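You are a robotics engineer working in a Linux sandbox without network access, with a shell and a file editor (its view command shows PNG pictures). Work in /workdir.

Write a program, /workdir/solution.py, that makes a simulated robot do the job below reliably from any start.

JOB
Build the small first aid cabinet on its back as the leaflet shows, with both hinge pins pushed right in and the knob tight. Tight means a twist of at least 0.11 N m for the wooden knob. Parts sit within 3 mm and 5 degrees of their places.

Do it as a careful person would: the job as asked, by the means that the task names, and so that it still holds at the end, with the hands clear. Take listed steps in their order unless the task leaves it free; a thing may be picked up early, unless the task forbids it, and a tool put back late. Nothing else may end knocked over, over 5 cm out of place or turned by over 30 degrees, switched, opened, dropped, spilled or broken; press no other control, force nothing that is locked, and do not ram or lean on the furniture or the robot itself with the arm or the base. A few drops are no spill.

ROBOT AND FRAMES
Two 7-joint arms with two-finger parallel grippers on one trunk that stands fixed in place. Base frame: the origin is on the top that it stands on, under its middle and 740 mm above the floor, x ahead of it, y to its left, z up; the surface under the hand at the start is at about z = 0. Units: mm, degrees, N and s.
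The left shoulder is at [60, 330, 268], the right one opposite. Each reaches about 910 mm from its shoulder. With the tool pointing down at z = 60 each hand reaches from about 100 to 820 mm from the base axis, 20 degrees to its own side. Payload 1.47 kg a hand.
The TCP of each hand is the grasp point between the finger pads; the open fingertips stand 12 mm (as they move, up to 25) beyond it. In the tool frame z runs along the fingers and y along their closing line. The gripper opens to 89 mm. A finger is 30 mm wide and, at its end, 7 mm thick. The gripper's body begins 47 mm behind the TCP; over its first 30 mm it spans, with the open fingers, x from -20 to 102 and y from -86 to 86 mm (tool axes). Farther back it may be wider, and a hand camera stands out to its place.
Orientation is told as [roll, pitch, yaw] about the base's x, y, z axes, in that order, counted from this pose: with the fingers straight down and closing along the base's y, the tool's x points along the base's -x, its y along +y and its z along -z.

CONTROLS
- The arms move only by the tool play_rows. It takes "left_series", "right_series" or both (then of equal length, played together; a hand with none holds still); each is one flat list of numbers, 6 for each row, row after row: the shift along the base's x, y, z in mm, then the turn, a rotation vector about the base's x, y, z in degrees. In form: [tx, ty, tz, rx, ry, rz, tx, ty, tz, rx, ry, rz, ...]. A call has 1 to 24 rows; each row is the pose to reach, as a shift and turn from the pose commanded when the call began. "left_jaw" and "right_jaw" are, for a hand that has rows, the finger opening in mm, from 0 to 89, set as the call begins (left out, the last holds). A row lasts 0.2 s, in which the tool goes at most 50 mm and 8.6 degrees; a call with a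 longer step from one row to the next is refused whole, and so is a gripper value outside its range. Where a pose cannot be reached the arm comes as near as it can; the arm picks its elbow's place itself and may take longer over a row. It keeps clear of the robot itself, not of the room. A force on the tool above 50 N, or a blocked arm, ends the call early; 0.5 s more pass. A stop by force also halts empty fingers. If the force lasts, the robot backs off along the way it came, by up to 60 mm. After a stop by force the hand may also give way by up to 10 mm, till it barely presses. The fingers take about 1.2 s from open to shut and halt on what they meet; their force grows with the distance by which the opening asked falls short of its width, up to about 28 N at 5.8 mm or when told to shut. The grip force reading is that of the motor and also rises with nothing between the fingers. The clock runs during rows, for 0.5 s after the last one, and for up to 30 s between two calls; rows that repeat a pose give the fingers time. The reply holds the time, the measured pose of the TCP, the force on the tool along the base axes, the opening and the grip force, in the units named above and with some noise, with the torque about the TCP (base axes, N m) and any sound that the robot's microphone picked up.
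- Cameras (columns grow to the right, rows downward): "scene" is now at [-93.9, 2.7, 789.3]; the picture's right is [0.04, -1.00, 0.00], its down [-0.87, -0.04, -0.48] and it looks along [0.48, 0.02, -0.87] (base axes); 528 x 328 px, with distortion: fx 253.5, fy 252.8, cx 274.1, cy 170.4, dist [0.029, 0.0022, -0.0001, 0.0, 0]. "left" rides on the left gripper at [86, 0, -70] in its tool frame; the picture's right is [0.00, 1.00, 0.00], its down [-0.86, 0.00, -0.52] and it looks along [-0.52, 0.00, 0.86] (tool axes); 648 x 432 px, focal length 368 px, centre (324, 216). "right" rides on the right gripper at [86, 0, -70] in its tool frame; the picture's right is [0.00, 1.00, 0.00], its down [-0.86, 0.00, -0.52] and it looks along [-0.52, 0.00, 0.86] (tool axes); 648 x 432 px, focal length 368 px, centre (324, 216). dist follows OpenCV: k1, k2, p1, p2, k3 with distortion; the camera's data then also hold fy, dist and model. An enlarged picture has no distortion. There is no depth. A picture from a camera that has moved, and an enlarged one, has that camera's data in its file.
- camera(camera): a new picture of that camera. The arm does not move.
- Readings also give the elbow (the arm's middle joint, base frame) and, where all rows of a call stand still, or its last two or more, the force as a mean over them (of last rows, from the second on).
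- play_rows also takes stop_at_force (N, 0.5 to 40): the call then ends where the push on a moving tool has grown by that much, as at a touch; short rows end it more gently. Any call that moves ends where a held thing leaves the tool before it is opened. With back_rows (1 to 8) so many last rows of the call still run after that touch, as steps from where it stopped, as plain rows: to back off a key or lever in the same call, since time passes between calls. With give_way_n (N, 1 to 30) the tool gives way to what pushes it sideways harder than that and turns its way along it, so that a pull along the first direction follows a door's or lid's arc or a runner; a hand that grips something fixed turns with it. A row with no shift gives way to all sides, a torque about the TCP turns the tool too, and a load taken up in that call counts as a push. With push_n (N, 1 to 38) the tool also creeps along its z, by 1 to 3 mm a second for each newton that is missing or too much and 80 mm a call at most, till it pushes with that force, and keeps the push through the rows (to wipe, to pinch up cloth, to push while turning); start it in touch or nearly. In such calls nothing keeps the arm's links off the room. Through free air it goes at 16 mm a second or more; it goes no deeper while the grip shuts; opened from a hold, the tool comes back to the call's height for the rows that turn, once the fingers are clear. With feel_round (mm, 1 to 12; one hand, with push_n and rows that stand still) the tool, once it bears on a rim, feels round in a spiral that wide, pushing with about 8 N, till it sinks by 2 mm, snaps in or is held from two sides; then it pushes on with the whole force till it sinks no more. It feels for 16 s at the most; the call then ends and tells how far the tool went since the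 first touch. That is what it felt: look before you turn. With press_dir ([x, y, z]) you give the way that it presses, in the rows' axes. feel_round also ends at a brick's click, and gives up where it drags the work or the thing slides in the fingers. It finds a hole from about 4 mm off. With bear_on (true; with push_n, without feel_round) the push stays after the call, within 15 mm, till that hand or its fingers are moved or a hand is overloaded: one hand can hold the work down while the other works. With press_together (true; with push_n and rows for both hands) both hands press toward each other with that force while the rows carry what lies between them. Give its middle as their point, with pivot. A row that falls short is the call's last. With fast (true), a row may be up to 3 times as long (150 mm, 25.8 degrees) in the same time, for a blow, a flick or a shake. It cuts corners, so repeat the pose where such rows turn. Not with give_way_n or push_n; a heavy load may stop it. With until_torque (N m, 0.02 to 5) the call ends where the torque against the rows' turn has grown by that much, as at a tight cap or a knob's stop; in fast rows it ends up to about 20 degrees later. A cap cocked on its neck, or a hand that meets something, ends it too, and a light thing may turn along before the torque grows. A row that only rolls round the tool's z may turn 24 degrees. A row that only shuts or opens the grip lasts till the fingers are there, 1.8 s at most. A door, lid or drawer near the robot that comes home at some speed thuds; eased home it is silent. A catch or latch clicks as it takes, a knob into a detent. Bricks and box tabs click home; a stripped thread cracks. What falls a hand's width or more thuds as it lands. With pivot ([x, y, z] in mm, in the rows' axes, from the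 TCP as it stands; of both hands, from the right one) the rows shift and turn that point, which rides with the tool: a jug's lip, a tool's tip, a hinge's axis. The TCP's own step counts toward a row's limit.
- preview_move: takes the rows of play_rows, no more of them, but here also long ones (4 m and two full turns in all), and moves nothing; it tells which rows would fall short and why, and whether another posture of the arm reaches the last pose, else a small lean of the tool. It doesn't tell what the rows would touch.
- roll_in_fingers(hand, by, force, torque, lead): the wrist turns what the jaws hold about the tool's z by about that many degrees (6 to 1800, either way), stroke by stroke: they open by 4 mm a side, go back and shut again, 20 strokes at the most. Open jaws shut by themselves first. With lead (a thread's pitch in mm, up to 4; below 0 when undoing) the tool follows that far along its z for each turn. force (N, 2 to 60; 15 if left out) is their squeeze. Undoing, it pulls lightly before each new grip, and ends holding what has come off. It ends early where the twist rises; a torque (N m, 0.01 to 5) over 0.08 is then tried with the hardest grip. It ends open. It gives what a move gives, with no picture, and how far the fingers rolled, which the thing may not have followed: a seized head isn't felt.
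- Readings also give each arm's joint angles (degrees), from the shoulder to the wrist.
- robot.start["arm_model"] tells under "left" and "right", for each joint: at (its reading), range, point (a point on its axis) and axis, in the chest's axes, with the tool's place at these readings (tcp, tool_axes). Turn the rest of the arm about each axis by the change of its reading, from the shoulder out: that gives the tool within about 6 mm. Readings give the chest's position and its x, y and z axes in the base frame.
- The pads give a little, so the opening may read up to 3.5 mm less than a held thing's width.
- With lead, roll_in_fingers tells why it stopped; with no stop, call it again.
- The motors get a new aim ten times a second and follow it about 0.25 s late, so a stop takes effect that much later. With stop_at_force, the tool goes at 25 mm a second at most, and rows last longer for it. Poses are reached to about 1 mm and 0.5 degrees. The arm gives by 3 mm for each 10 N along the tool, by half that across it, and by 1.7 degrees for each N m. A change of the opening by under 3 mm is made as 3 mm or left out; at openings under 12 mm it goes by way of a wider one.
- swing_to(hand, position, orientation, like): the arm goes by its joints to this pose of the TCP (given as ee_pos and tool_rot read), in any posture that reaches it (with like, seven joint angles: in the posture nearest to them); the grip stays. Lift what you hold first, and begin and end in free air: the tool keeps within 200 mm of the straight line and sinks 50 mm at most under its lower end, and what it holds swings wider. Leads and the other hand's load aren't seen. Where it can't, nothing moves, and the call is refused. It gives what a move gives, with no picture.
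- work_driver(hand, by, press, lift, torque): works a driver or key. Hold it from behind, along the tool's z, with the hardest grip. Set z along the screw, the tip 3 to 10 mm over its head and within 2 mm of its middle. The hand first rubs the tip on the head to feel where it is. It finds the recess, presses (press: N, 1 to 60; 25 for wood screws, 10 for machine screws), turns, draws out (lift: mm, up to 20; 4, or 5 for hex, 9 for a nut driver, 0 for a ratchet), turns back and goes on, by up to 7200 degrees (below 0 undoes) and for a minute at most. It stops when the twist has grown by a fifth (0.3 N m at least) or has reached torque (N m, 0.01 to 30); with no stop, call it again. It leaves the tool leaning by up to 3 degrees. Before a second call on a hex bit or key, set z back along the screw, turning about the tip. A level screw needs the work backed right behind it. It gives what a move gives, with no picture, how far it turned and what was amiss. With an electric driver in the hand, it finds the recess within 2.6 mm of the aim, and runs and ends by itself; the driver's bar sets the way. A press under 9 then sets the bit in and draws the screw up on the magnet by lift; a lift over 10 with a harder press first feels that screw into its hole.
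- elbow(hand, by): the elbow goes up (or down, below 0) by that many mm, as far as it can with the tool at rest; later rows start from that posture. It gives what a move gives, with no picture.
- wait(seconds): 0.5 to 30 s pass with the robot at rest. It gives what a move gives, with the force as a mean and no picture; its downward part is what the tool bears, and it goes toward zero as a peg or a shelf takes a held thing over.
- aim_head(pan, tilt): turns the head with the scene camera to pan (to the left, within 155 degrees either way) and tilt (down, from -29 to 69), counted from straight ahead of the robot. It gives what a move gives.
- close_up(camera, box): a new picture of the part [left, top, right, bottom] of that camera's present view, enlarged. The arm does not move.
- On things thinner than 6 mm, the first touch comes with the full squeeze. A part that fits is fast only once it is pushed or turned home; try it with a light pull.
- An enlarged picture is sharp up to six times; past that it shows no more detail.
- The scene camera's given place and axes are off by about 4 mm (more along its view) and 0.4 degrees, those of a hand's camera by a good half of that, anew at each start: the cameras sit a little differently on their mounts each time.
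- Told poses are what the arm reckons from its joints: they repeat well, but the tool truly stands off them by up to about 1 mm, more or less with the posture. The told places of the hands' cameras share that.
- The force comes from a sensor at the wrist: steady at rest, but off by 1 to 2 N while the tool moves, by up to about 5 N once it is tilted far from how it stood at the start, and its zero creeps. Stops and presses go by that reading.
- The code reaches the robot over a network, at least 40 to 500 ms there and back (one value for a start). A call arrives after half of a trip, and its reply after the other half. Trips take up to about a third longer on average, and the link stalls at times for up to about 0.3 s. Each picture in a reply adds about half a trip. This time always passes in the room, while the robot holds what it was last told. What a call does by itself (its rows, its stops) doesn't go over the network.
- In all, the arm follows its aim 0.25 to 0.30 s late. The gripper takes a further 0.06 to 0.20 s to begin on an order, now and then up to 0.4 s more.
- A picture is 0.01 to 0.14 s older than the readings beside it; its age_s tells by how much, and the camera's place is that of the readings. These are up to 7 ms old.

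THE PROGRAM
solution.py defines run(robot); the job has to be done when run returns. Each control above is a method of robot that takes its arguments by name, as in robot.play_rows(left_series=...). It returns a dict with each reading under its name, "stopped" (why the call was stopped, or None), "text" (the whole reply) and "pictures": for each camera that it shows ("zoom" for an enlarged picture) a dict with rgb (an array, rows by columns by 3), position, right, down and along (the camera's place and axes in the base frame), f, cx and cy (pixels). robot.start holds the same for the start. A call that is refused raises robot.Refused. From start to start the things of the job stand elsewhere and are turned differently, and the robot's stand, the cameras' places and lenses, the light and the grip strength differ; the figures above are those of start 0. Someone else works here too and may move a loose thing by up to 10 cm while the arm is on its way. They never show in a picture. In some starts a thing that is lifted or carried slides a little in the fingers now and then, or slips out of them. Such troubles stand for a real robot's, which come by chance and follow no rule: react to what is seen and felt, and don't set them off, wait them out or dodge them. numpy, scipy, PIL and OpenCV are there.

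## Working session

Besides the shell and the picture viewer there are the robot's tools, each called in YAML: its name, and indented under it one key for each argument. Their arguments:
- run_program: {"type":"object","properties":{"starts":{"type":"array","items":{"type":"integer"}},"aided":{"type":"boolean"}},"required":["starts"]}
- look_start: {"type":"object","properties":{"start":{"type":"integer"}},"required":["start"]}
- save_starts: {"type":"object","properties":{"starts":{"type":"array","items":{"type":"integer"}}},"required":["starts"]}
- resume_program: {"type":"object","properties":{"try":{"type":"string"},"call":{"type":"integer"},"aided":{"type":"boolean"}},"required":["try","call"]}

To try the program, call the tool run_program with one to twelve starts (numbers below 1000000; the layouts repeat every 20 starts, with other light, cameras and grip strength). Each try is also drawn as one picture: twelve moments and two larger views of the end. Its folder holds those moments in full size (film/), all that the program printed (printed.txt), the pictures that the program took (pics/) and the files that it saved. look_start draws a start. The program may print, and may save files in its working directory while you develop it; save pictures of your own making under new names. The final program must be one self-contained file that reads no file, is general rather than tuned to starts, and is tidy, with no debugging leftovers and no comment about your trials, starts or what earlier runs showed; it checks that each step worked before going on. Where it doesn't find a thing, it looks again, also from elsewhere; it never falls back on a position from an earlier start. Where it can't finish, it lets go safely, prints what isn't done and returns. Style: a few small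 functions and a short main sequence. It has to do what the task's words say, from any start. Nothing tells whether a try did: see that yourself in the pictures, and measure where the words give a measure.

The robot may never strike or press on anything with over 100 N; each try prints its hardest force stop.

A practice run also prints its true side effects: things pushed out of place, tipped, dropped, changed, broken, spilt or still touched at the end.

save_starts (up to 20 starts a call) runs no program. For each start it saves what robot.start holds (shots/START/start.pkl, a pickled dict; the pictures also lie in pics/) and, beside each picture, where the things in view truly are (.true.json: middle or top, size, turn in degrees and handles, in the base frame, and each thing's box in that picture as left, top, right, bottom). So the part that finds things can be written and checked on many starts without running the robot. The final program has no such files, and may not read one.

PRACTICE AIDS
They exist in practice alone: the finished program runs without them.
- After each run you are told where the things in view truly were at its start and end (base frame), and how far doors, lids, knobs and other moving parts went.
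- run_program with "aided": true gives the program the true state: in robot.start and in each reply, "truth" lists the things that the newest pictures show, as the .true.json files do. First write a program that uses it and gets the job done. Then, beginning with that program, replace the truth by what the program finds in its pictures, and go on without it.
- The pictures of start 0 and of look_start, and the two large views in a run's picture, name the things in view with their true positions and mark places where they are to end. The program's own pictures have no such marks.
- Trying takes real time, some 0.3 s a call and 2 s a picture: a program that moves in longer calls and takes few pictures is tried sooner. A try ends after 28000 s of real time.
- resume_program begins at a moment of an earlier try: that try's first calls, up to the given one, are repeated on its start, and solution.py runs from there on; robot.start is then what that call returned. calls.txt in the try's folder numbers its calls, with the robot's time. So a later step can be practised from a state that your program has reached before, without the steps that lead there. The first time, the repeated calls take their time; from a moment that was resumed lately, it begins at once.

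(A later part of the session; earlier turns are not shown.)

```bash
cd /workdir/dev; cat p2_vision.py p3_hands.py
```

```text
# ---------------------------------------------------------------- seeing

class Picture:
    """A picture with its camera's pose, and the (pose, blocks) of the fingers in front of it."""

    def __init__(self, data, camera, screens=()):
        self.rgb = data["rgb"].astype(np.float32)
        self.f, self.centre = data["f"], np.array([data["cx"], data["cy"]]) - 0.5
        self.camera, self.screens = camera, list(screens)

    def project(self, points):
        p = apply(inv(self.camera), points)
        return self.centre + self.f * p[..., :2] / np.maximum(p[..., 2:], 1)

    def colours(self, uv):
        return cv2.remap(self.rgb, uv.astype(np.float32), None, cv2.INTER_LINEAR, borderMode=cv2.BORDER_REPLICATE)

    def shows(self, points, screens=()):
        """Which of the points are in the picture and behind none of the blocks."""
        uv = self.project(points)
        clear = np.all((uv > 3) & (uv < np.array(self.rgb.shape[1::-1]) - 4), axis=1)
        for T, blocks in [*self.screens, *screens]:
            eye = apply(inv(T), self.camera[:3, 3])
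            rays = apply(inv(T), points) - eye + 1e-9
            ends = (blocks - eye)[:, :, None] / rays
            enter, leave = ends.min(1).max(2), ends.max(1).min(2)
            clear &= ~np.any((enter < leave) & (leave > 0) & (enter < 1 - 1.5 / np.linalg.norm(rays, axis=1)), axis=0)
        return clear


def camera_pose(data):
    T = pose(*data["position"])
    T[:3, :3] = Rotation.from_matrix(np.c_[data["right"], data["down"], data["along"]]).as_matrix()
    return T


def edges_in_view(pic, shape, T, screens):
    rows = shape.seen_from(apply(inv(T), pic.camera[:3, 3]))
    return rows[pic.shows(apply(T, rows[:, :3]), [(T, shape.blocks), *screens])]


def likeness(shape, T, pic, screens=(), pick=np.min):
    """The share of the lengthwise or of the crosswise edges, as picked, that show where the pose has them."""
    rows = edges_in_view(pic, shape, T, screens)
    if not len(rows):
        return 0.0
    across = rows[:, None, :3] + np.array([-2.1, -1.4, -0.7, 0.7, 1.4, 2.1])[:, None] * rows[:, None, 6:9]
    colours = pic.colours(pic.project(apply(T, across)))
    values = np.einsum("nsc,nc->ns", colours, rows[:, 9:])
    step = (values[:, :3].mean(1) - values[:, 3:].mean(1)) / (colours[:, :3].mean((1, 2)) + 40)
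    facing = rows[:, 6:8] ** 2
    return pick(np.clip(step / 0.15, 0, 1) @ facing / (facing.sum(0) + 0.5))


def match_edges(pic, shape, T, reach, screens):
    """For the shape's edge points in view: the point, the outward normal in the picture,
    the pixels by which the edge truly lies farther out, and its contrast."""
    rows = edges_in_view(pic, shape, T, screens)
    if not len(rows):
        return np.zeros((0, 3)), np.zeros((0, 2)), np.zeros(0), np.zeros(0)
    points = apply(T, rows[:, :3])
    uv = pic.project(points)
    along, out = (pic.project(apply(T, rows[:, :3] + rows[:, k:k + 3])) - uv for k in (3, 6))
    normal = unit(along)[:, ::-1] * (1, -1)
    normal *= np.where(np.sum(normal * out, 1) < 0, -1, 1)[:, None]
    width = np.clip(reach * pic.f / np.linalg.norm(points - pic.camera[:3, 3], axis=1), 2, 30)
    steps = np.arange(-width.max() - 4, width.max() + 4, 0.5)
    lines = uv[:, None] + steps[:, None] * normal[:, None]
    colours = sum(pic.colours(lines + k * along[:, None]) for k in (-0.8, -0.4, 0, 0.4, 0.8)) / 5
    drop, light_drop = (-cv2.GaussianBlur(np.gradient(np.einsum("nsc,nc->ns", c, rows[:, 9:]), axis=1), (0, 1), 1.2)
                        for c in (7 * colours, colours ** 2.4))
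    peak = (drop[:, 1:-1] >= drop[:, :-2]) & (drop[:, 1:-1] > drop[:, 2:]) & (abs(steps[1:-1]) < width[:, None] + 0.5)
    merit = np.where(peak, drop[:, 1:-1], 0) * np.exp(-0.5 * (steps[1:-1] / width[:, None]) ** 2)
    i, k = np.arange(len(rows)), merit.argmax(1) + 1
    contrast = np.where(merit.max(1) > 0, drop[i, k], 0)
    # A blurred edge is centred where the light, not the pixel value, falls fastest.
    k = np.clip(k, 3, len(steps) - 4)
    k += np.argmax([light_drop[i, k + j] for j in range(-2, 3)], axis=0) - 2
    before, top, after = (light_drop[i, k + j] for j in (-1, 0, 1))
    offset = steps[k] + 0.25 * np.clip((after - before) / np.maximum(2 * top - before - after, 1e-6), -1, 1)
    return points, normal, offset, contrast


def edge_slopes(pic, points, normal, frame):
    """How each edge point moves along its normal when the frame that carries it is nudged."""
    p = apply(inv(pic.camera), points)
    grad = np.c_[normal, -np.sum(normal * p[:, :2], 1) / p[:, 2]] * pic.f / p[:, 2:]
    grad = grad @ pic.camera[:3, :3].T @ frame[:3, :3]
    return np.c_[grad, np.radians(np.cross(apply(inv(frame), points), grad))]


def edge_weights(offset, contrast, slack):
    return np.clip((contrast - 5) / 25, 0, 1) / (1 + (offset / slack) ** 2) ** 2


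def fit(shape, guess, pics, spread, screens=(), reach=4.0):
    """The pose near the guess that suits the pictures best, and its likeness in the worst of them.
    spread is how far the guess may be off along and about its own axes."""
    T, bleed = guess, 0.0
    prior = np.diag(1 / np.r_[spread, 0.1] ** 2)
    for now in np.geomspace(reach, 0.5, 9):
        H, g = prior.copy(), -prior @ np.r_[as_step(inv(guess) @ T), bleed]
        for pic in pics:
            points, normal, offset, contrast = match_edges(pic, shape, T, now, screens)
            scale = pic.f / np.linalg.norm(points - pic.camera[:3, 3], axis=1)
            J = np.c_[edge_slopes(pic, points, normal, T), np.ones(len(points))]
            w = edge_weights(offset - bleed, contrast, np.maximum(0.8 * now * scale, 0.8))
            H += J.T @ (J * w[:, None])
            g += J.T @ (w * (offset - bleed))
        step = np.linalg.solve(H, g)
        T, bleed = T @ nudge(step[:6]), bleed + step[6]
    return T, min(likeness(shape, T, pic, screens) for pic in pics)


def search(shape, height, pic, count=8, cell=2.0, span=300):
    """Level poses at a given height where a picture shows outlines like the shape's."""
    eye, along = pic.camera[:3, 3], pic.camera[:3, 2]
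    middle = eye + along * (height - eye[2]) / along[2]
    steps = np.arange(-span, span, cell)
    grid = middle + np.stack([*np.meshgrid(steps, steps), np.zeros((len(steps),) * 2)], -1)
    colours = pic.colours(pic.project(grid))
    shown = pic.shows(grid.reshape(-1, 3)).reshape(grid.shape[:2])
    rows = shape.seen_from(np.array([0, 0, 400.0]))
    rows = rows[abs(rows[:, 2]) < 5]
    facing = unit(rows[:, 6:8]) ** 2
    weights = facing @ facing.sum(0) ** -0.7
    answers = {}
    for tint in set(map(tuple, rows[:, 9:])):
        slope = np.stack([cv2.Scharr(colours @ np.float32(tint), -1, *d) / 16 for d in ((1, 0), (0, 1))], -1)
        size = np.linalg.norm(slope, axis=-1)
        for k in range(24):
            answer = np.clip(-unit(slope) @ pose(yaw=15 * k)[:2, 0], 0, 1) ** 6 * size / (size + 20) * shown
            answers[tint, k] = np.pad(cv2.blur(answer.astype(np.float32), (2, 2)), 100)
    best, best_yaw = np.zeros((2, *shown.shape), np.float32)
    for yaw in np.arange(0, 360, np.clip(np.degrees(1.5 * cell / abs(rows[:, 0]).max()), 1.5, 15)):
        total = np.zeros_like(best)
        for row, weight in zip(carried(pose(yaw=yaw), rows), weights):
            j, i = np.round(row[:2] / cell).astype(int) + 100
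            answer = answers[tuple(row[9:]), round(np.degrees(np.arctan2(row[7], row[6])) / 15) % 24]
            cv2.scaleAdd(answer[i:i + len(steps), j:j + len(steps)], weight, total, total)
        best_yaw[total > best] = yaw
        best = np.maximum(best, total)
    peaks = np.argwhere(best == cv2.dilate(best, np.ones((13, 13))))
    return [pose(*grid[i, j], best_yaw[i, j]) for i, j in sorted(peaks, key=lambda p: -best[p[0], p[1]])[:count]]


def fit_mount(shape, guess, pics):
    """The error in the camera's pose that makes its pictures of one level shape agree, and that shape's pose."""
    T, error, told = guess, np.eye(4), [pic.camera for pic in pics]
    prior = np.diag(1 / np.array([20, 20, 0.5, 0.1, 0.1, 5, 3, 3, 3, 0.3, 0.3, 0.3]) ** 2)
    for reach in np.geomspace(8, 1, 10):
        H, g = prior.copy(), -prior @ np.r_[as_step(inv(guess) @ T), as_step(error)]
        for pic in pics:
            points, normal, offset, contrast = match_edges(pic, shape, T, reach, [])
            J = np.c_[edge_slopes(pic, points, normal, T), -edge_slopes(pic, points, normal, pic.camera)]
            w = 0.1 * edge_weights(offset, contrast, reach)
            H += J.T @ (J * w[:, None])
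            g += J.T @ (w * offset)
        step = np.linalg.solve(H, g)
        T, error = T @ nudge(step[:6]), error @ nudge(step[6:])
        for pic, camera in zip(pics, told):
            pic.camera = camera @ error
    return error, T


class Leaflet:
    """The leaflet's stand and the wall behind it, which the hands keep away from."""

    def __init__(self):
        self.foot = None  # the middle of the sheet's lower edge

    def locate(self, robot, pan):
        robot.aim_head(pan=pan, tilt=55)
        data = robot.camera(camera="scene")["pictures"]["scene"]
        pic, spots = Picture(data, camera_pose(data)), np.mgrid[300:800:4, -300:300:4, 0:1].reshape(3, -1).T
        inside, outside = (pic.colours(pic.project(spots[:, None] + SHEET[:, :3] + k * SHEET[:, 6:9])).min(-1)
                           for k in (-4, 7))
        merit = np.mean((inside - outside) / (inside + outside + 40), axis=1)
        if merit.max() < 0.15:
            raise Trouble("the leaflet is not to be seen")
        self.foot = spots[merit.argmax()]

    def before(self, T):
        """A pose, drawn back towards the robot if that is needed to leave a hand room."""
        return pose(min(self.foot[0] - 55 - T[0, 3], 0)) @ T

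    def clearance(self, points):
        """About how far the nearest of the points is from the stand or the wall."""
        if self.foot is None:
            return np.inf
        x, y, z = (points - self.foot).T
        return min(np.max([z / 2 - 0.87 * x, abs(y) - 210, z - 265], axis=0).min(), 210 - x.max())


# ---------------------------------------------------------------- hands

TRAVEL_HEIGHT, ROOM = 190, 14
EASY_POSTURE = [-34, -32, 0, 135, 0, 78, -124]


def finger_reach(opening):
    """How far the fingertips stand beyond the grasp point."""
    return np.interp(opening, [12, 30, 45, 60, 70, 89], [25.2, 25, 23.8, 21, 18.5, 12])


def hull(opening):
    """Points round a hand: its fingers, its camera, its body and the wrist."""
    fingers = [(x, s * y, z) for x in (-18, 18) for s in (-1, 1)
               for y, z in ((opening / 2 + 8, -25), (opening / 3 + 56, 42), (opening / 3 + 56, 75))]
    rings = [apply(pose(yaw=yaw), (np.interp(z, [45, 160, 200], [40, 50, 65]), 0, z))
             for yaw in range(0, 360, 30) for z in range(45, 300, 30)]
    return fingers + rings + list(itertools.product((-104, -70), (-22, 22), (45, 95)))


class Hand:
    """One arm. Its pose has z up along the fingers, y along their closing line, and the camera towards -x."""

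    def __init__(self, robot, name, leaflet):
        self.robot, self.name, self.leaflet = robot, name, leaflet
        self.side = 1 if name == "left" else -1
        self.shoulder = np.array([60, 330 * self.side])
        self.reading = robot.start
        self.mount = inv(self.now()) @ camera_pose(robot.start["pictures"][name])
        self.part = self.held = self.way = None  # what it holds, how, and by which way

    def read(self, key):
        return np.array(self.reading[f"{self.name}_{key}"])

    def now(self):
        return pose(*self.read("ee_pos"), *self.read("tool_rot")[::-1])

    def gap(self, goal):
        """The largest of the mm and degrees by which the hand is off a pose."""
        return np.abs(as_step(inv(goal) @ self.now())).max()

    def outward(self, T):
        """The direction from the shoulder to a pose."""
        return np.degrees(np.arctan2(*(T[:2, 3] - self.shoulder)[::-1]))

    def twist(self, T):
        """How far the wrist is from mid-range at a pose; near a half turn, on the side where it is now."""
        bias = 0.1 * self.side * self.read("joint angles")[6]
        return bias + wrap(yaw_of(T) - self.outward(T) - 180 - bias)

    def between(self, start, goal, share):
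        """A pose on the straight way to a goal, with the wrist turning within its range."""
        first, last = (self.outward(T) + 180 + self.twist(T) for T in (start, goal))
        lean = pose(yaw=-first) @ start
        tilt = as_step(pose(yaw=-last) @ goal @ inv(lean))[3:]
        T = pose(yaw=first + share * (last - first)) @ nudge(np.r_[0, 0, 0, share * tilt]) @ lean
        T[:3, 3] = start[:3, 3] + share * (goal - start)[:3, 3]
        return T

    def line(self, start, goal, stride, turn=7.0):
        half = as_step(inv(start) @ self.between(start, goal, 0.5))
        count = int(2 * max(np.linalg.norm(half[:3]) / stride, np.linalg.norm(half[3:]) / turn)) + 1
        return [self.between(start, goal, (i + 1) / count) for i in range(count)]

    def route(self, goal):
        """The corners of a way up, over everything on the table, and down to a goal."""
        return [pose(z=max(TRAVEL_HEIGHT - T[2, 3], 0)) @ T for T in (self.now(), goal)] + [goal]

    def series(self, poses):
        now, rows = self.now(), [np.zeros(6)]
        for T in poses:
            turn = as_step(T @ inv(now))[3:]
            turn = min(turn, turn - 360 * unit(turn), key=lambda v: np.linalg.norm(v - rows[-1][3:]))
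            rows.append(np.r_[(T - now)[:3, 3], turn])
        return {f"{self.name}_series": np.round(rows[1:], 2).ravel().tolist()}

    def room(self, poses, opening):
        """How far the hand keeps from the leaflet and the wall at the poses."""
        points = hull(opening)
        return min(self.leaflet.clearance(apply(T, points)) for T in poses)

    def reaches(self, opening, goal, *further):
        """Whether the hand can travel to a goal and on through further poses."""
        corners = [self.now(), *self.route(goal), *further]
        fine, coarse = ([T for a, b in zip(corners, corners[1:]) for T in self.line(a, b, *steps)]
                        for steps in ((15, 7), (200, 60)))
        try:
            return (self.room(fine, opening) > ROOM
                    and "short" not in self.robot.preview_move(**self.series(coarse))["text"])
        except self.robot.Refused:
            return False

    def play(self, poses, **options):
        """Goes through the poses, a row each; tells whether that was stopped."""
        self.reading = self.robot.play_rows(**self.series(poses), **options)
        if self.part:
            self.part.last = self.now() @ self.held
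            if self.read("grip_width") < self.part.width - 4:
                name, self.part = self.part.name, None
                raise Trouble(f"the {name} slipped out of the fingers")
        return bool(self.reading["stopped"])

    def move(self, goal, stride=40.0, settle=2):
        """A straight move through free air."""
        path = self.line(self.now(), goal, stride) + [goal] * settle
        for i in range(0, len(path), 22):
            poses = path[i:i + 22]
            if self.play(poses) or self.gap(poses[-1]) > 8:
                raise Blocked(f"the {self.name} hand does not get through")

    def push(self, shift, force, stride=5.0):
        """A slow shift that ends where it meets that force; tells whether it did."""
        goal = pose(*shift) @ self.now()
        stride = max(stride, np.linalg.norm(shift) / 21)
        return self.play(self.line(self.now(), goal, stride) + [goal], stop_at_force=force)

    def peck(self, start, shift, force, stride=1.5):
        """A push from a pose close by. The arm makes no tiny steps, hence the detour."""
        detour = pose(z=4) @ start @ pose(yaw=1.5)
        path = self.line(start, pose(*shift) @ start, stride)
        return self.play([*self.line(self.now(), detour, 40), start, start, *path, path[-1]], stop_at_force=force)

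    def shift_load(self, goal, stride=40.0):
        self.move(goal @ inv(self.held), stride)

    def offset(self, target):
        """Where the load is, along and about the axes of its target."""
        return as_step(inv(target) @ self.now() @ self.held)

    def raise_elbow(self):
        """Turning the hand swings the elbow aside bit by bit, till a joint runs out of room; this undoes that."""
        if abs(self.read("joint angles")[2]) > 20:
            self.reading = self.robot.elbow(hand=self.name, by=300)

    def travel(self, goal):
        for T in self.route(goal):
            if T is goal or self.gap(T) > 2:
                self.raise_elbow()
                self.move(T, settle=2 * (T is goal))

    def park(self):
        """Goes aside, and there into a posture that leaves all joints room."""
        aside = pose(310, 500 * self.side, 300, 90 * self.side)
        with suppress(Blocked):
            if self.gap(aside) > 5:
                self.travel(aside)
        if self.now()[2, 3] < TRAVEL_HEIGHT - 10:
            self.push(20 * unit(self.now()[:3, 3]), 10)  # away from the trunk
            raise Trouble(f"the {self.name} hand does not get up")
        if self.gap(aside) > 5 or np.abs(self.read("joint angles") - EASY_POSTURE).max() > 20:
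            self.reading = self.robot.swing_to(hand=self.name, position=aside[:3, 3].tolist(),
                                               orientation=[0, 0, 90 * self.side], like=EASY_POSTURE)

    def grip(self, opening, at=None):
        self.play([self.now() if at is None else at], **{f"{self.name}_jaw": float(opening)})
        return float(self.read("grip_width"))

    def let_go(self):
        self.part = None
        self.grip(min(self.read("grip_width") + 8, 89))
        self.move(pose(z=60) @ self.now(), stride=20)

    def look(self):
        half = self.read("grip_width") / 2
        fingers = [block(34, 18, 47, -finger_reach(2 * half) - 2, 0, s * (half + 8)) for s in (-1, 1)]
        links = [block(36, 28, 47, 8, 0, s * (half + 13)) for s in (-1, 1)]
        data = self.robot.camera(camera=self.name)["pictures"][self.name]
        return Picture(data, self.now() @ self.mount, [(self.now(), np.array(fingers + links))])

    def light_across_fingers(self, heights):
        """Places along the closing line, and at which of them a new picture shows other than the black fingers."""
        across, pic = np.arange(-14, 14, 0.05), self.look()
        red = pic.colours(pic.project(apply(self.now(), [[(-15, y, z) for y in across] for z in heights])))[..., 0]
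        return across, red > 1.5 * np.percentile(red, 10) + 11

    def viewpoint(self, target, away, yaw, tilt=10.0):
        """The pose from which the camera looks at a point, tilt degrees forward of straight down."""
        T = pose(yaw=yaw * self.side, pitch=31 - tilt)
        T[:3, 3] = target - apply(T @ self.mount, (0, 0, away))
        return T
```

```bash
cd /workdir/dev; cat v.py; cat devtools.py; ./lg 65 122 1160 1200 . | head -30; ./lg 65 122 1780 1900 . | head -50
```

```text
from rv import *
# v.py run:start:n ... [k]
ims=[]; k=float(os.environ.get('K',1))
for a in sys.argv[1:]:
    run,s,n=a.split(':'); P,D=loadr(int(run),s); n=int(n); p=P[n]
    im=Image.fromarray(p.rgb.astype(np.uint8)).resize((int(648*k),int(432*k)),Image.BICUBIC)
    if not os.environ.get('RAW'):
      for f in D['fits']:
        if f['n']==n: im=overlay(p,shape_of(D,f),f['T'],f['screens'],k=k,im=im)
    ImageDraw.Draw(im).text((5,5),a,fill='yellow'); ims.append(im)
mont(ims,int(os.environ.get('C',3)))

# ---- dev only
import pickle as _pk, functools as _ft, time as _time
np.set_printoptions(precision=2,suppress=True,linewidth=200)
PICS=[]; FITS=[]; _LOG=open('log.txt','w'); _T=[0]
def log(*a): print(f'{_T[0]:7.1f}',*a,file=_LOG); _LOG.flush()
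def say(*a): log(*a); print(f'{_T[0]:.0f}',*a)
import warnings; warnings.simplefilter('ignore')
def xyy(T): return np.r_[T[:3,3],Rotation.from_matrix(T[:3,:3]).as_euler('xyz',degrees=True)]
def from_xyy(v): return pose(*v[:3],v[5],v[4],v[3])
def _name(shape): return next((k for k,v in globals().items() if v is shape),'joined')
_look=Hand.look
def _lk(self,*a,**k):
    rb=self.robot; got={}
    class R:
        def camera(s,**k): got.update(rb.camera(**k)); return got
    self.robot=R()
    try: p=_look(self,*a,**k)
    finally: self.robot=rb
    t=got.get('truth'); t=t['things'] if isinstance(t,dict) else t
    PICS.append(dict(jpg=cv2.imencode('.png',p.rgb.astype(np.uint8))[1] if 0 else None,f=p.f,cx=p.centre[0]+.5,cy=p.centre[1]+.5,camera=p.camera.copy(),screens=p.screens,hand=self.name,tool=self.now(),t=self.reading['t'],truth=t,
        held=self.held if self.part else None,part=self.part and self.part.name))
    p.n=len(PICS)-1; log('PIC',p.n,self.name,xyy(self.now()))
    if self.part and t:
        H=self.now()@self.held; b=self.part.shape.blocks; lo,hi=b[:,0].min(0),b[:,1].max(0)
        c=[x for x in t if self.part.name.split()[-1] in x['name']]
        if c:
            x=min(c,key=lambda x:np.linalg.norm(x['centre']-H[:3,3]))
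            log('  INHAND',self.part.name,p.n,apply(inv(H),x['centre']).round(1),'tilt',x['tilt'])
    return p
Hand.look=_lk
_fit=fit
def fit(shape,guess,pics,spread,screens=(),reach=4.0):
    T,like=_fit(shape,guess,pics,spread,screens,reach); pic=pics[-1]
    import sys; who=sys._getframe(1).f_code.co_name
    if who[0]!='<' and who not in ('pinpoint','glimpses'):
        log('  FIT',who,_name(shape),'pic',pic.n,'moved',as_step(inv(guess)@T),f'like {like:.2f}','->',xyy(T))
        FITS.append(dict(who=who,shape=_name(shape),n=pic.n,guess=guess,T=T,like=like,spread=spread,screens=screens,reach=reach,built=len(_CAB[0].parts)))
    elif like>.55 and who not in ('pinpoint','glimpses'): log('     cand',_name(shape),pic.n,f'{like:.2f}',xyy(T).round(1))
    return T,like
_play=Hand.play
def _pl(self,poses,**o):
    jaw=None
    try: return _play(self,poses,**o)
    finally:
        _T[0]=self.reading['t']; _N[0]+=1
        extra=[l for l in self.reading['text'].split('\n') if l and not l.startswith(('left_','right_','chest','head ','t:','stopped','truth')) and 'joints allow' not in l]
        log(f"{self.name[0]} n={len(poses)}",'' if jaw is None else f'jaw={jaw}',o or '','goal',xyy(poses[-1]),'err',as_step(inv(poses[-1])@self.now()),'F',self.read('contact_force'),'M',self.read('ft_torque'),'w',self.read('grip_width'),'q7',self.read('joint angles')[6],(self.reading['stopped'] or '').replace('approached as far as the arm can','')[:170],*[e[:200] for e in extra])
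Hand.play=_pl; _N=[0]; _CAB=[]
_ci=Cabinet.__init__
def _cin(self): _ci(self); _CAB.append(self)
Cabinet.__init__=_cin
def _tinit(self,*a): Exception.__init__(self,*a); (log if isinstance(self,Blocked) else say)('TROUBLE',*a)
Trouble.__init__=_tinit
_reaches=Hand.reaches
def _rc(self,opening,goal,*f):
    r=_reaches(self,opening,goal,*f)
    if not r: log('  no reach',self.name,xyy(goal))
    return r
_room=Hand.room
def _rm(self,poses,opening):
    r=_room(self,poses,opening)
    if r<30: log('  ROOM',self.name,len(poses),round(r,1),xyy(min(poses,key=lambda T:_room(self,[T],opening))).round())
    return r
Hand.room=_rm
_ll=Leaflet.locate
def _lloc(self,robot,pan):
    _ll(self,robot,pan); log('LEAFLET',self.foot)
Leaflet.locate=_lloc
Hand.reaches=_rc
def _traced(f):
    @_ft.wraps(f)
    def g(*a,**k):
        log('>>',f.__name__,*[x.name for x in a if isinstance(x,(Part,Hand))]); return f(*a,**k)
    return g
for _n in 'find hunt calibrate take insert check rake stand_up'.split(): globals()[_n]=_traced(globals()[_n])
_pp=pinpoint
def pinpoint(shape,T,pics,screens):
    U,l=_pp(shape,T,pics,screens)
    if l>.5: log('     pinp',_name(shape),pics[-1].n,f'{l:.2f}',xyy(U).round(1))
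    return U,l
_hunt=hunt
def hunt(hand,cabinet,part,spot,skip):
    T=_hunt(hand,cabinet,part,spot,skip)
    t=[(x['centre'],x['yaw'],x['tilt']) for x in (PICS[-1]['truth'] or []) if part.name.split()[-1] in x['name'] and T is not None and np.linalg.norm(x['centre']-T[:3,3])<60]
    log('HUNTED',part.name,None if T is None else xyy(T).round(1),'truth',t)
    return T
_lik=likeness
def likeness(shape,T,pic,screens=(),pick=np.min):
    r=_lik(shape,T,pic,screens,pick)
    if pick is np.max and _name(shape)!='joined': log('  LIKE',_name(shape),pic.n,f'{r:.2f}')
    return r
_fm=fit_mount
def fit_mount(*a):
    e,T=_fm(*a); log('MOUNT',as_step(e),xyy(T)); return e,T
_offset=Hand.offset
def _of(hand,target):
    r=_offset(hand,target); import sys; log('  offset',hand.part and hand.part.name,r,sys._getframe(1).f_code.co_name); return r
Hand.offset=_of
_ds=Hand.light_across_fingers
def _dsp(hand,z):
    a,l=_ds(hand,z)
    if len(z)==1: r=a[~l[0]][[0,-1]]; log('TIPS',hand.name,r,r.mean().round(2))
    return a,l
Hand.light_across_fingers=_dsp
_ns=slide_of_board
def slide_of_board(hand):
    r=_ns(hand); log('SLID' if r>5 else '  slide',hand.part.name,round(r,1)); return r
_pr=probe
def probe(hand,mouth,*a):
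    n=_N[0]; r=_pr(hand,mouth,*a); log('PROBE',hand.name,hand.part.name,r,_N[0]-n,_offset(hand,mouth)[[0,1,5]]); return r
_run=run
def run(robot):
    _roll=robot.roll_in_fingers
    class Proxy:
        def __getattr__(s,k): return getattr(robot,k)
        def preview_move(s,**k):
            r=robot.preview_move(**k)
            if 'short' in r['text']: log('  PREVIEW',len(list(k.values())[0])//6,r['text'].replace('\n',' ')[:330])
            return r
        def roll_in_fingers(s,**k):
            r=_roll(**k); _T[0]=r['t']; log('ROLL',r['stopped'],r['right_ee_pos'],r['right_grip_width'],[l for l in r['text'].split('\n') if 'roll' in l]); return r
    try: _run(Proxy())
    except Exception as e:
        import traceback; log(traceback.format_exc()); print('CRASH',repr(e))
    finally: _pk.dump(dict(pics=PICS,fits=FITS,parts=[(_name(s),p) for s,p in _CAB[0].parts]),open('dump.pkl','wb')); print('end',_T[0],len(PICS),'pics')
_md=measure_door
def measure_door(hand,cabinet):
    d=_md(hand,cabinet); t={x['name']:np.array(x['centre']) for x in PICS[-1]['truth'] or []}; R=cabinet.pose[:3,:3]; e=inv(cabinet.pose)@d
    tr=[((t[n]-t['cabinet back panel'])@R-w)[:2].round(1) for n,w in (('glazed cabinet door',(0,-7,0)),) if n in t and 'cabinet back panel' in t]
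    say('DOOR',e[:2,3].round(1),round(yaw_of(e),1),'truth',*tr,'like',[round(float(x['like']),2) for x in FITS[-2:]])
    return d
 1160.8 r n=9 touch=2 goal [388.5 1.06 144.4 13.7 3.2 -95.5] err [-2.76 0.12 -0.5 0.01 -0.05 -0.19] F [0.8 1.3 -2.3] M [0. 0.1 -0.11] w 66.0 q7 -23.3 STOP8 by as much as was asked; the commanded pose now lies o
 1165.3 r n=18 touch=8 goal [401.06 4.75 111.5 0. 0.06 -96.38] err [-0.41 0.5 -0.2 0. -0.06 -0.12] F [1. -0.3 -3.] M [0.04 0.13 -0.01] w 66.0 q7 -30.3 
 1167.1 r n=5 touch=4 goal [401.6 5.1 107.3 0. 0. -96.5] err [0.44 0.55 3.2 0.2 0.1 0.1] F [0.7 0. -2.3] M [0.06 0.06 0.01] w 66.0 q7 -30.3 STOP5 by as much as was asked; the commanded pose now lies on the row'
 1167.1 offset door [2.15 1.12 0. 0.2 0.04 -0.02] fit_door
 1168.6 r n=1 {'right_jaw': 74.0} goal [402.1 4.6 110.5 0.2 0.1 -96.4] err [0.11 -0.09 0.1 -0.1 0. 0.] F [0.6 0.1 -0.2] M [-0.02 0.08 -0.01] w 73.7 q7 -30.3 
 1170.5 r n=5 goal [402. 4.5 170.6 0.1 0.1 -96.4] err [-0.01 0.1 0.1 0.1 -0.1 -0.1] F [1.2 -0.2 0.1] M [0.01 0.16 -0.01] w 73.7 q7 -34.9 
 1170.5 >> check right door
 1172.0 r n=1 {'right_jaw': 60.0} goal [402.1 4.5 170.7 0.2 -0. -96.5] err [-0.01 0.1 -0.1 -0. -0. 0.] F [1. 0. 0.] M [0. 0.14 -0.01] w 59.6 q7 -34.9 
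 1173.8 r n=4 goal [342.59 11.29 190.39 0.2 -0. -96.5] err [-0.15 -0.51 -0.19 -0. -0. 0.] F [1. -0.1 -0.3] M [0. 0.14 -0.01] w 59.6 q7 -35.2 
 1173.8 PIC 105 right [342.1 11.5 190.2 0.2 -0. -96.5]
 1173.8 FIT refit joined pic 105 moved [0.39 1.47 0.79 0.04 -0. -0.21] like 0.69 -> [402.65 5.71 13.88 0.04 -0. -96.59]
 1173.8 FIT check DOOR pic 105 moved [0.64 -0.23 1.25 0. -0.14 -0.15] like 0.82 -> [402.35 5.1 92.34 0. -0.14 -96.74]
 1173.8 LIKE DOOR 105 0.84
 1180.1 r n=14 goal [310. -500. 300. 0. 0. -90.] err [-0.2 0.8 -0.5 -0. -0.1 -0.2] F [0.8 0.1 -0.3] M [-0.03 0.1 -0.01] w 59.6 q7 -111.8 
 1182.4 r n=3 goal [310. -500. 300. 0. 0. -90.] err [-0.1 -0.2 0.5 -0. 0.4 0.3] F [0.8 0.4 -0.2] M [-0.06 0.1 -0.01] w 59.6 q7 -112.6 
 1185.7 r n=1 {'right_jaw': 89.0} goal [310.1 -499.4 300. -0.1 -0.1 -90.1] err [0.1 -0. 0.2 0.1 -0. 0.] F [0.9 -0.1 0.] M [0. 0.12 0.] w 88.9 q7 -123.7 
 1188.1 r n=6 goal [266.96 -271.27 267.83 0. 39. -90.] err [0.44 -0.56 -0.33 -0.06 -0.4 0.08] F [1. 0.1 -0.5] M [-0.04 0.13 0.09] w 88.9 q7 -117.7 
 1189.6 r n=3 goal [266.96 -271.27 267.83 0. 39. -90.] err [0.58 -0.16 0.3 -0.03 0.5 0.15] F [1.3 -0.4 -0.1] M [-0.02 0.16 0.13] w 88.9 q7 -118.2 
 1189.6 PIC 106 right [266.8 -271.9 267.7 0.1 39.5 -89.8]
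 1189.6 FIT measure_door PANEL_CORNER pic 106 moved [4.4 -3.68 -0.01 0. 0. -0.17] like 0.85 -> [398.49 1.77 13.09 0. 0. -96.76]
 1189.6 FIT measure_door DOOR pic 106 moved [4.2 -3.17 -0.2 -0.04 0. 0.53] like 0.79 -> [399.02 1.91 90.89 -0.04 0. -96.05]
 1189.6 DOOR [-0.2 0.5] 0.7 truth [1.5 3.1] like [0.85, 0.79]
 1192.3 r n=6 goal [310. -500. 300. 0. 0. -90.] err [0. 0.5 1.3 0.1 0.3 -0.] F [1.1 0.1 -0.2] M [-0.03 0.15 -0.01] w 88.9 q7 -123.6 
 1193.8 r n=3 goal [310. -500. 300. 0. 0. -90.] err [-0.7 0.1 -0.4 0.1 -0.5 0.1] F [1. 0. 0.2] M [0. 0.13 -0.01] w 88.9 q7 -123.3 
 1193.8 >> find right hinge pin
 1194.8 r n=1 {'right_jaw': 89.0} goal [310.1 -499.3 299.6 0.1 -0.5 -89.9] err [0.1 -0. -0. -0. 0. 0.] F [1. 0.3 0.1] M [-0.06 0.13 -0.01] w 88.9 q7 -123.3 
 1196.9 r n=4 goal [238.71 -451.62 207.39 0. 21. -90.] err [0.25 0.09 -0.43 0.11 0.3 -0.28] F [1.6 -0.2 -0.2] M [-0.02 0.23 0.09] w 88.9 q7 -135.0 
 1198.4 r n=3 goal [238.71 -451.62 207.39 0. 21. -90.] err [0.09 0.09 -0.59 -0.17 -0.2 0.19] F [1. 0.2 0.1] M [-0.08 0.14 0.05] w 88.4 q7 -135.1 
 1198.4 PIC 107 right [238.8 -451.5 206.8 -0.1 20.8 -89.8]
 1198.4 cand PIN 107 0.99 [157.5 -510. 13. -0. 0. -69.6]
 1793.5 ROLL the twist at the wrist rose to the torque asked for [469.7, -5.4, 119.6] 44.0 ['fingers rolled: 136.0']
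 1793.5 offset None [0.5 -0.74 0.7 -0.38 -0.27 97.54] fit_knob
 1795.0 r n=1 {'right_jaw': 52.0} goal [469.7 -5.4 119.6 -0.4 -0.2 -88.3] err [-0. 0. -0.1 -0. -0. 0.] F [1.6 -0.2 -0.2] M [0.02 0.22 0.] w 51.9 q7 -46.0 
 1797.1 r n=6 goal [469.7 -5.4 179.5 -0.4 -0.2 -88.3] err [-0.19 0.3 0.3 -0. -0.1 -0.] F [1.6 -0.5 -0.2] M [0.06 0.22 0.] w 51.9 q7 -48.0 
 1797.1 >> check right knob
 1798.4 r n=1 {'right_jaw': 60.0} goal [470. -5.2 179.8 -0.4 -0.3 -88.3] err [-0. 0. -0.2 -0. -0. 0.] F [1.6 -0.6 -0.2] M [0.08 0.22 -0.01] w 60.1 q7 -48.0 
 1800.1 r n=4 goal [410.03 -6.98 200.02 -0.4 -0.3 -88.3] err [1.01 -0.46 -0.13 -0. -0. 0.] F [1.5 -0.2 0.1] M [0.03 0.21 0.] w 60.1 q7 -47.6 
 1800.1 PIC 151 right [409.6 -8. 199.9 -0.4 -0.3 -88.3]
 1800.1 FIT refit joined pic 151 moved [-2.5 -0.59 -0.01 0. -0.01 -0.01] like 0.40 -> [399.67 3.49 13.08 0. -0.01 -95.85]
 1800.1 FIT check KNOB pic 151 moved [-1.21 2.64 -0.1 -0. 0.07 -0.] like 0.97 -> [470.74 -6.44 120.99 -0. 0.07 174.15]
 1800.1 LIKE KNOB 151 0.97
 1806.3 r n=13 goal [310. -500. 300. 0. 0. -90.] err [-1.7 0.5 0.9 0.1 -0. -0.] F [0.9 -0.4 -0.1] M [0.05 0.11 0.] w 60.1 q7 -111.0 
 1808.6 r n=3 goal [310. -500. 300. 0. 0. -90.] err [1.7 -0.6 -0.2 0.1 -0. -0.] F [1.2 -0.5 -0.3] M [0.06 0.17 0.] w 60.1 q7 -111.4 
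 1811.9 r n=1 {'right_jaw': 89.0} goal [309.9 -499.6 299.7 -0.1 0.1 -90.] err [0.2 -0.1 0.2 0.1 0. 0.] F [1.2 -0.2 -0.1] M [0.02 0.17 0.] w 88.9 q7 -123.9 
 1814.3 r n=6 goal [266.65 -275.21 267.83 0. 39. -90.] err [0.28 0.65 0.44 -0.04 -0.6 -0.08] F [1.7 -0.4 -0.4] M [0.02 0.2 0.17] w 88.9 q7 -118.0 
 1815.8 r n=3 goal [266.65 -275.21 267.83 0. 39. -90.] err [-0.52 -0.55 -0.33 -0.04 0.4 -0.08] F [1.7 -0.8 -0.1] M [0.02 0.21 0.18] w 88.9 q7 -118.4 
 1815.8 PIC 152 right [266.1 -274.6 267.9 -0.1 39.4 -90.1]
 1815.8 FIT measure_door PANEL_CORNER pic 152 moved [4.56 -1.58 -0.01 0. 0. -0.23] like 0.91 -> [397.63 -0.88 13.09 0. 0. -96.08]
 1815.8 FIT measure_door DOOR pic 152 moved [-0.29 -2.26 -0.24 -0.05 0.01 -0.72] like 0.10 -> [397.45 4.01 90.85 -0.05 0.01 -96.57]
 1815.8 PREVIEW 4 right hand would fall short: row 3 (row 3: joint 2 at its end (1 is at the shoulder); short by 42.0 mm and 37.0 degrees; another posture of the arm reaches the last pose)
 1815.8 no reach right [196.76 -202.99 267.83 0. 39. -180.]
 1819.0 r n=3 goal [266.65 -385.21 267.83 0. 39. -90.] err [0.79 -0.25 -0.04 0. 0.3 -0.] F [1.8 -0.2 -0.1] M [-0.04 0.23 0.18] w 88.9 q7 -131.4 
 1820.5 r n=3 goal [266.65 -385.21 267.83 0. 39. -90.] err [-0.13 0.95 0.62 -0.06 -0.3 0.08] F [1.6 -0.5 0.] M [-0.02 0.21 0.15] w 88.9 q7 -130.9 
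 1820.5 PIC 153 right [267.6 -385.5 268.4 -0. 38.7 -89.9]
 1820.5 FIT measure_door PANEL_CORNER pic 153 moved [4.3 -0. -0.02 -0. 0. -0.32] like 0.00 -> [399.23 -0.79 13.08 -0. 0. -96.17]
 1820.5 FIT measure_door DOOR pic 153 moved [0. 0. 0. 0. 0. 0.] like 0.00 -> [399.67 3.49 91.09 0. 0. -95.85]
 1823.8 r n=6 goal [266.65 -165.21 267.83 0. 39. -90.] err [-0.25 -0.65 -1.14 0.05 0. 0.31] F [1.7 0. -0.2] M [-0.05 0.21 0.17] w 88.9 q7 -105.1 
 1825.3 r n=3 goal [266.65 -165.21 267.83 0. 39. -90.] err [-0.19 0.35 0.7 0.01 0. -0.39] F [1.7 -0.2 0.] M [-0.05 0.21 0.16] w 88.9 q7 -104.6 
 1825.3 PIC 154 right [267. -165.5 268.5 -0.3 39. -90.5]
 1825.3 FIT measure_door PANEL_CORNER pic 154 moved [0.84 -1.51 -0. -0. -0. 0.01] like 0.99 -> [398.08 2.81 13.09 -0. -0. -95.84]
 1825.3 FIT measure_door DOOR pic 154 moved [5.37 -2.09 -0.89 -0.16 0.01 -0.23] like 0.77 -> [397.04 -1.64 90.2 -0.16 0.01 -96.08]
 1825.3 DOOR [4.5 -0.6] -0.2 truth [1.7 0.1] like [0.99, 0.77]
 1827.4 r n=1 {'right_jaw': 76.0} goal [267. -165.5 268.5 -0.3 39. -90.5] err [0.06 0. -0.08 0. 0. 0.] F [1.7 -0.1 -0.1] M [-0.05 0.21 0.17] w 75.9 q7 -104.6 
 1831.3 r n=15 goal [416.93 -3.76 190. 0. 0. 173.92] err [0.53 -0. -0.5 0.4 0.1 -0.02] F [0.8 -0.2 -0.6] M [0.02 0.1 0.] w 75.9 q7 7.9 
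 1834.9 r n=3 goal [416.93 -3.76 175.09 0. 0. 173.92] err [-0.24 -0.29 -0.59 0.1 -0.1 0.18] F [1.6 -0.1 0.] M [0. 0.23 0.] w 75.9 q7 40.9 
 1834.9 PIC 155 right [417.2 -3.5 174.5 0.1 -0.1 174.1]
 1834.9 FIT straddle DOOR pic 155 moved [-2.46 1.76 -0.23 -0.01 -0.1 0.14] like 0.88 -> [399.05 0.61 90.87 -0.01 -0.1 -95.94]
 1837.0 r n=3 goal [399.09 0.75 164.87 0.1 -0.01 174.06] err [0.14 0.46 -0.07 -0. -0.09 0.04] F [1.7 0.1 0.1] M [-0.03 0.23 0.] w 75.9 q7 43.8 
 1840.4 r n=13 touch=6 goal [398.88 0.2 109.8 0.1 -0.1 174.1] err [0.28 -0.07 0.1 0. 0.4 -0.4] F [1.3 -0.2 0.] M [0.02 0.18 0.] w 75.9 q7 38.0 
 1842.7 r n=1 {'right_jaw': 0.0} goal [398.6 0.3 109.9 0.1 0.3 173.7] err [-0.32 -0.74 0.6 -0.3 0.1 0.1] F [2.2 3.3 0.7] M [-0.05 0.13 -0.03] w 66.0 q7 37.8 
 1844.2 r n=3 touch=8 goal [400.03 5.46 110.5 -0.2 0.4 174.04] err [-0.36 1.84 -0.2 0.1 -0. 0.06] F [1.7 -2.4 1.7] M [0.5 -0.06 0.32] w 66.0 q7 37.3 
 1845.7 r n=1 {'right_jaw': 74.0} goal [400.2 3.6 110.3 -0.1 0.4 174.1] err [0.66 -1.44 -0.8 -0. -0.5 0.1] F [1.3 0. 0.1] M [-0.01 0.18 0.] w 73.7 q7 36.7 
 1847.6 r n=5 goal [399.7 5.1 169.5 -0.1 -0.1 174.2] err [-0.07 0.7 0.1 0.1 0.4 -0.1] F [1.1 0.1 -0.1] M [-0.03 0.15 0.] w 73.7 q7 44.1 
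 1847.6 TROUBLE the door sits askew
 1849.9 r n=1 goal [399.7 4.4 190. 0. 0.3 174.1] err [-0.17 -0.32 0.5 0. 0. -0.] F [1. -0.1 0.2] M [0. 0.13 0.] w 73.7 q7 46.0 
 1854.8 r n=14 goal [310. -500. 300. 0. 0. -90.] err [-0.5 -0.2 -0.7 0.2 -0.1 -0.1] F [1.2 0.1 -0.2] M [-0.03 0.17 -0.01] w 73.7 q7 -62.4 
 1858.3 r n=3 goal [310. -500. 300. 0. 0. -90.] err [-0.1 0.4 0.2 0.3 -0.2 -0.3] F [1.4 0.2 -0.3] M [-0.05 0.2 0.] w 73.7 q7 -101.3 
 1864.2 r n=1 {'right_jaw': 89.0} goal [310.3 -499.7 300.1 -0.1 0.1 -89.9] err [-0. -0. 0.2 0. -0. -0.] F [1.6 -0.2 -0.1] M [0.03 0.22 0.] w 88.9 q7 -123.9 
 1866.7 r n=6 goal [265.11 -275.91 267.83 0. 39. -90.] err [0.2 0.09 -0.27 -0.04 -0.4 -0.08] F [2.1 -0.1 -0.3] M [-0.04 0.24 0.2] w 88.9 q7 -118.1 
 1868.2 r n=3 goal [265.11 -275.91 267.83 0. 39. -90.] err [0.15 -0.31 -0.05 0.03 0.3 -0.15] F [2. 0. -0.2] M [-0.05 0.24 0.2] w 88.9 q7 -118.4 
```

```bash
cd /workdir/dev; python3 v.py 65:122:106 65:122:152 65:122:154 65:122:156; cat off.py
```

```text
# offline helpers for unaided runs
import sys,glob,os,json,subprocess,numpy as np
from PIL import Image,ImageDraw
exec(''.join(open(f).read() for f in 'p0_head.py p1_shapes.py p2_vision.py p3_hands.py p4_job.py'.split()))
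np.set_printoptions(precision=2,suppress=True,linewidth=200)
def loadu(run_,s,built):
    subprocess.run(['python3','res2.py',str(run_),str(s),str(built)],capture_output=True)
    ns=dict(globals()); exec(open('state.py').read(),ns)
    class R: start=None
    l,r,c=ns['restored'](R); d=f'/workdir/runs/{run_:03d}_start{s}'
    fs=sorted(glob.glob(d+'/pics/*.png'),key=lambda f:int(os.path.basename(f).split('_')[0]))
    tool=np.diag([-1.,1,-1,1]); told=np.eye(4); told[:3,3]=86,0,-70
    told[:3,:3]=np.c_[[0,1,0],[-np.cos(np.radians(31)),0,-np.sin(np.radians(31))],[-np.sin(np.radians(31)),0,np.cos(np.radians(31))]]
    def P(i,h=44.4):
        f=fs[i]; j=json.load(open(f[:-4]+'.json')); j['rgb']=np.array(Image.open(f).convert('RGB'))
        now=camera_pose(j)@inv(tool@told)
        fingers=[block(34,18,47,-14,0,s*(h+8)) for s in (-1,1)]+[block(36,28,47,8,0,s*(h+13)) for s in (-1,1)]
        return Picture(j,now@(l if 'left' in f else r).mount,[(now,np.array(fingers))])
    return P,c
def crop(p,shape,T,screens=(),r=30,k=6):
    c=p.project(apply(T,shape.blocks[0].mean(0))); x,y=int(c[0])-r,int(c[1])-r
    im=Image.fromarray(p.rgb.astype(np.uint8)).crop((x,y,x+2*r,y+2*r)).resize((2*r*k,2*r*k),Image.BICUBIC); d=ImageDraw.Draw(im)
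    for u,v in (p.project(apply(T,edges_in_view(p,shape,T,screens)[:,:3]))+.5-(x,y))*k: d.ellipse((u-1,v-1,u+1,v+1),fill='lime')
    return im
def mont(ims,C,out="a"):
    W,H=ims[0].size; M=Image.new('RGB',(W*C,H*((len(ims)+C-1)//C)))
    for n,im in enumerate(ims): M.paste(im,(n%C*W,n//C*H))
    M.save('/workdir/pics/a.png')
import pickle
HERE='/workdir/dev'
def overlay(p,shape,T,screens=(),k=1,im=None):
    im=im or Image.fromarray(p.rgb.astype(np.uint8)).resize((int(648*k),int(432*k))); d=ImageDraw.Draw(im)
    for u,v in (p.project(apply(T,edges_in_view(p,shape,T,screens)[:,:3]))+.5)*k: d.ellipse((u-.7,v-.7,u+.7,v+.7),fill='lime')
    return im
```

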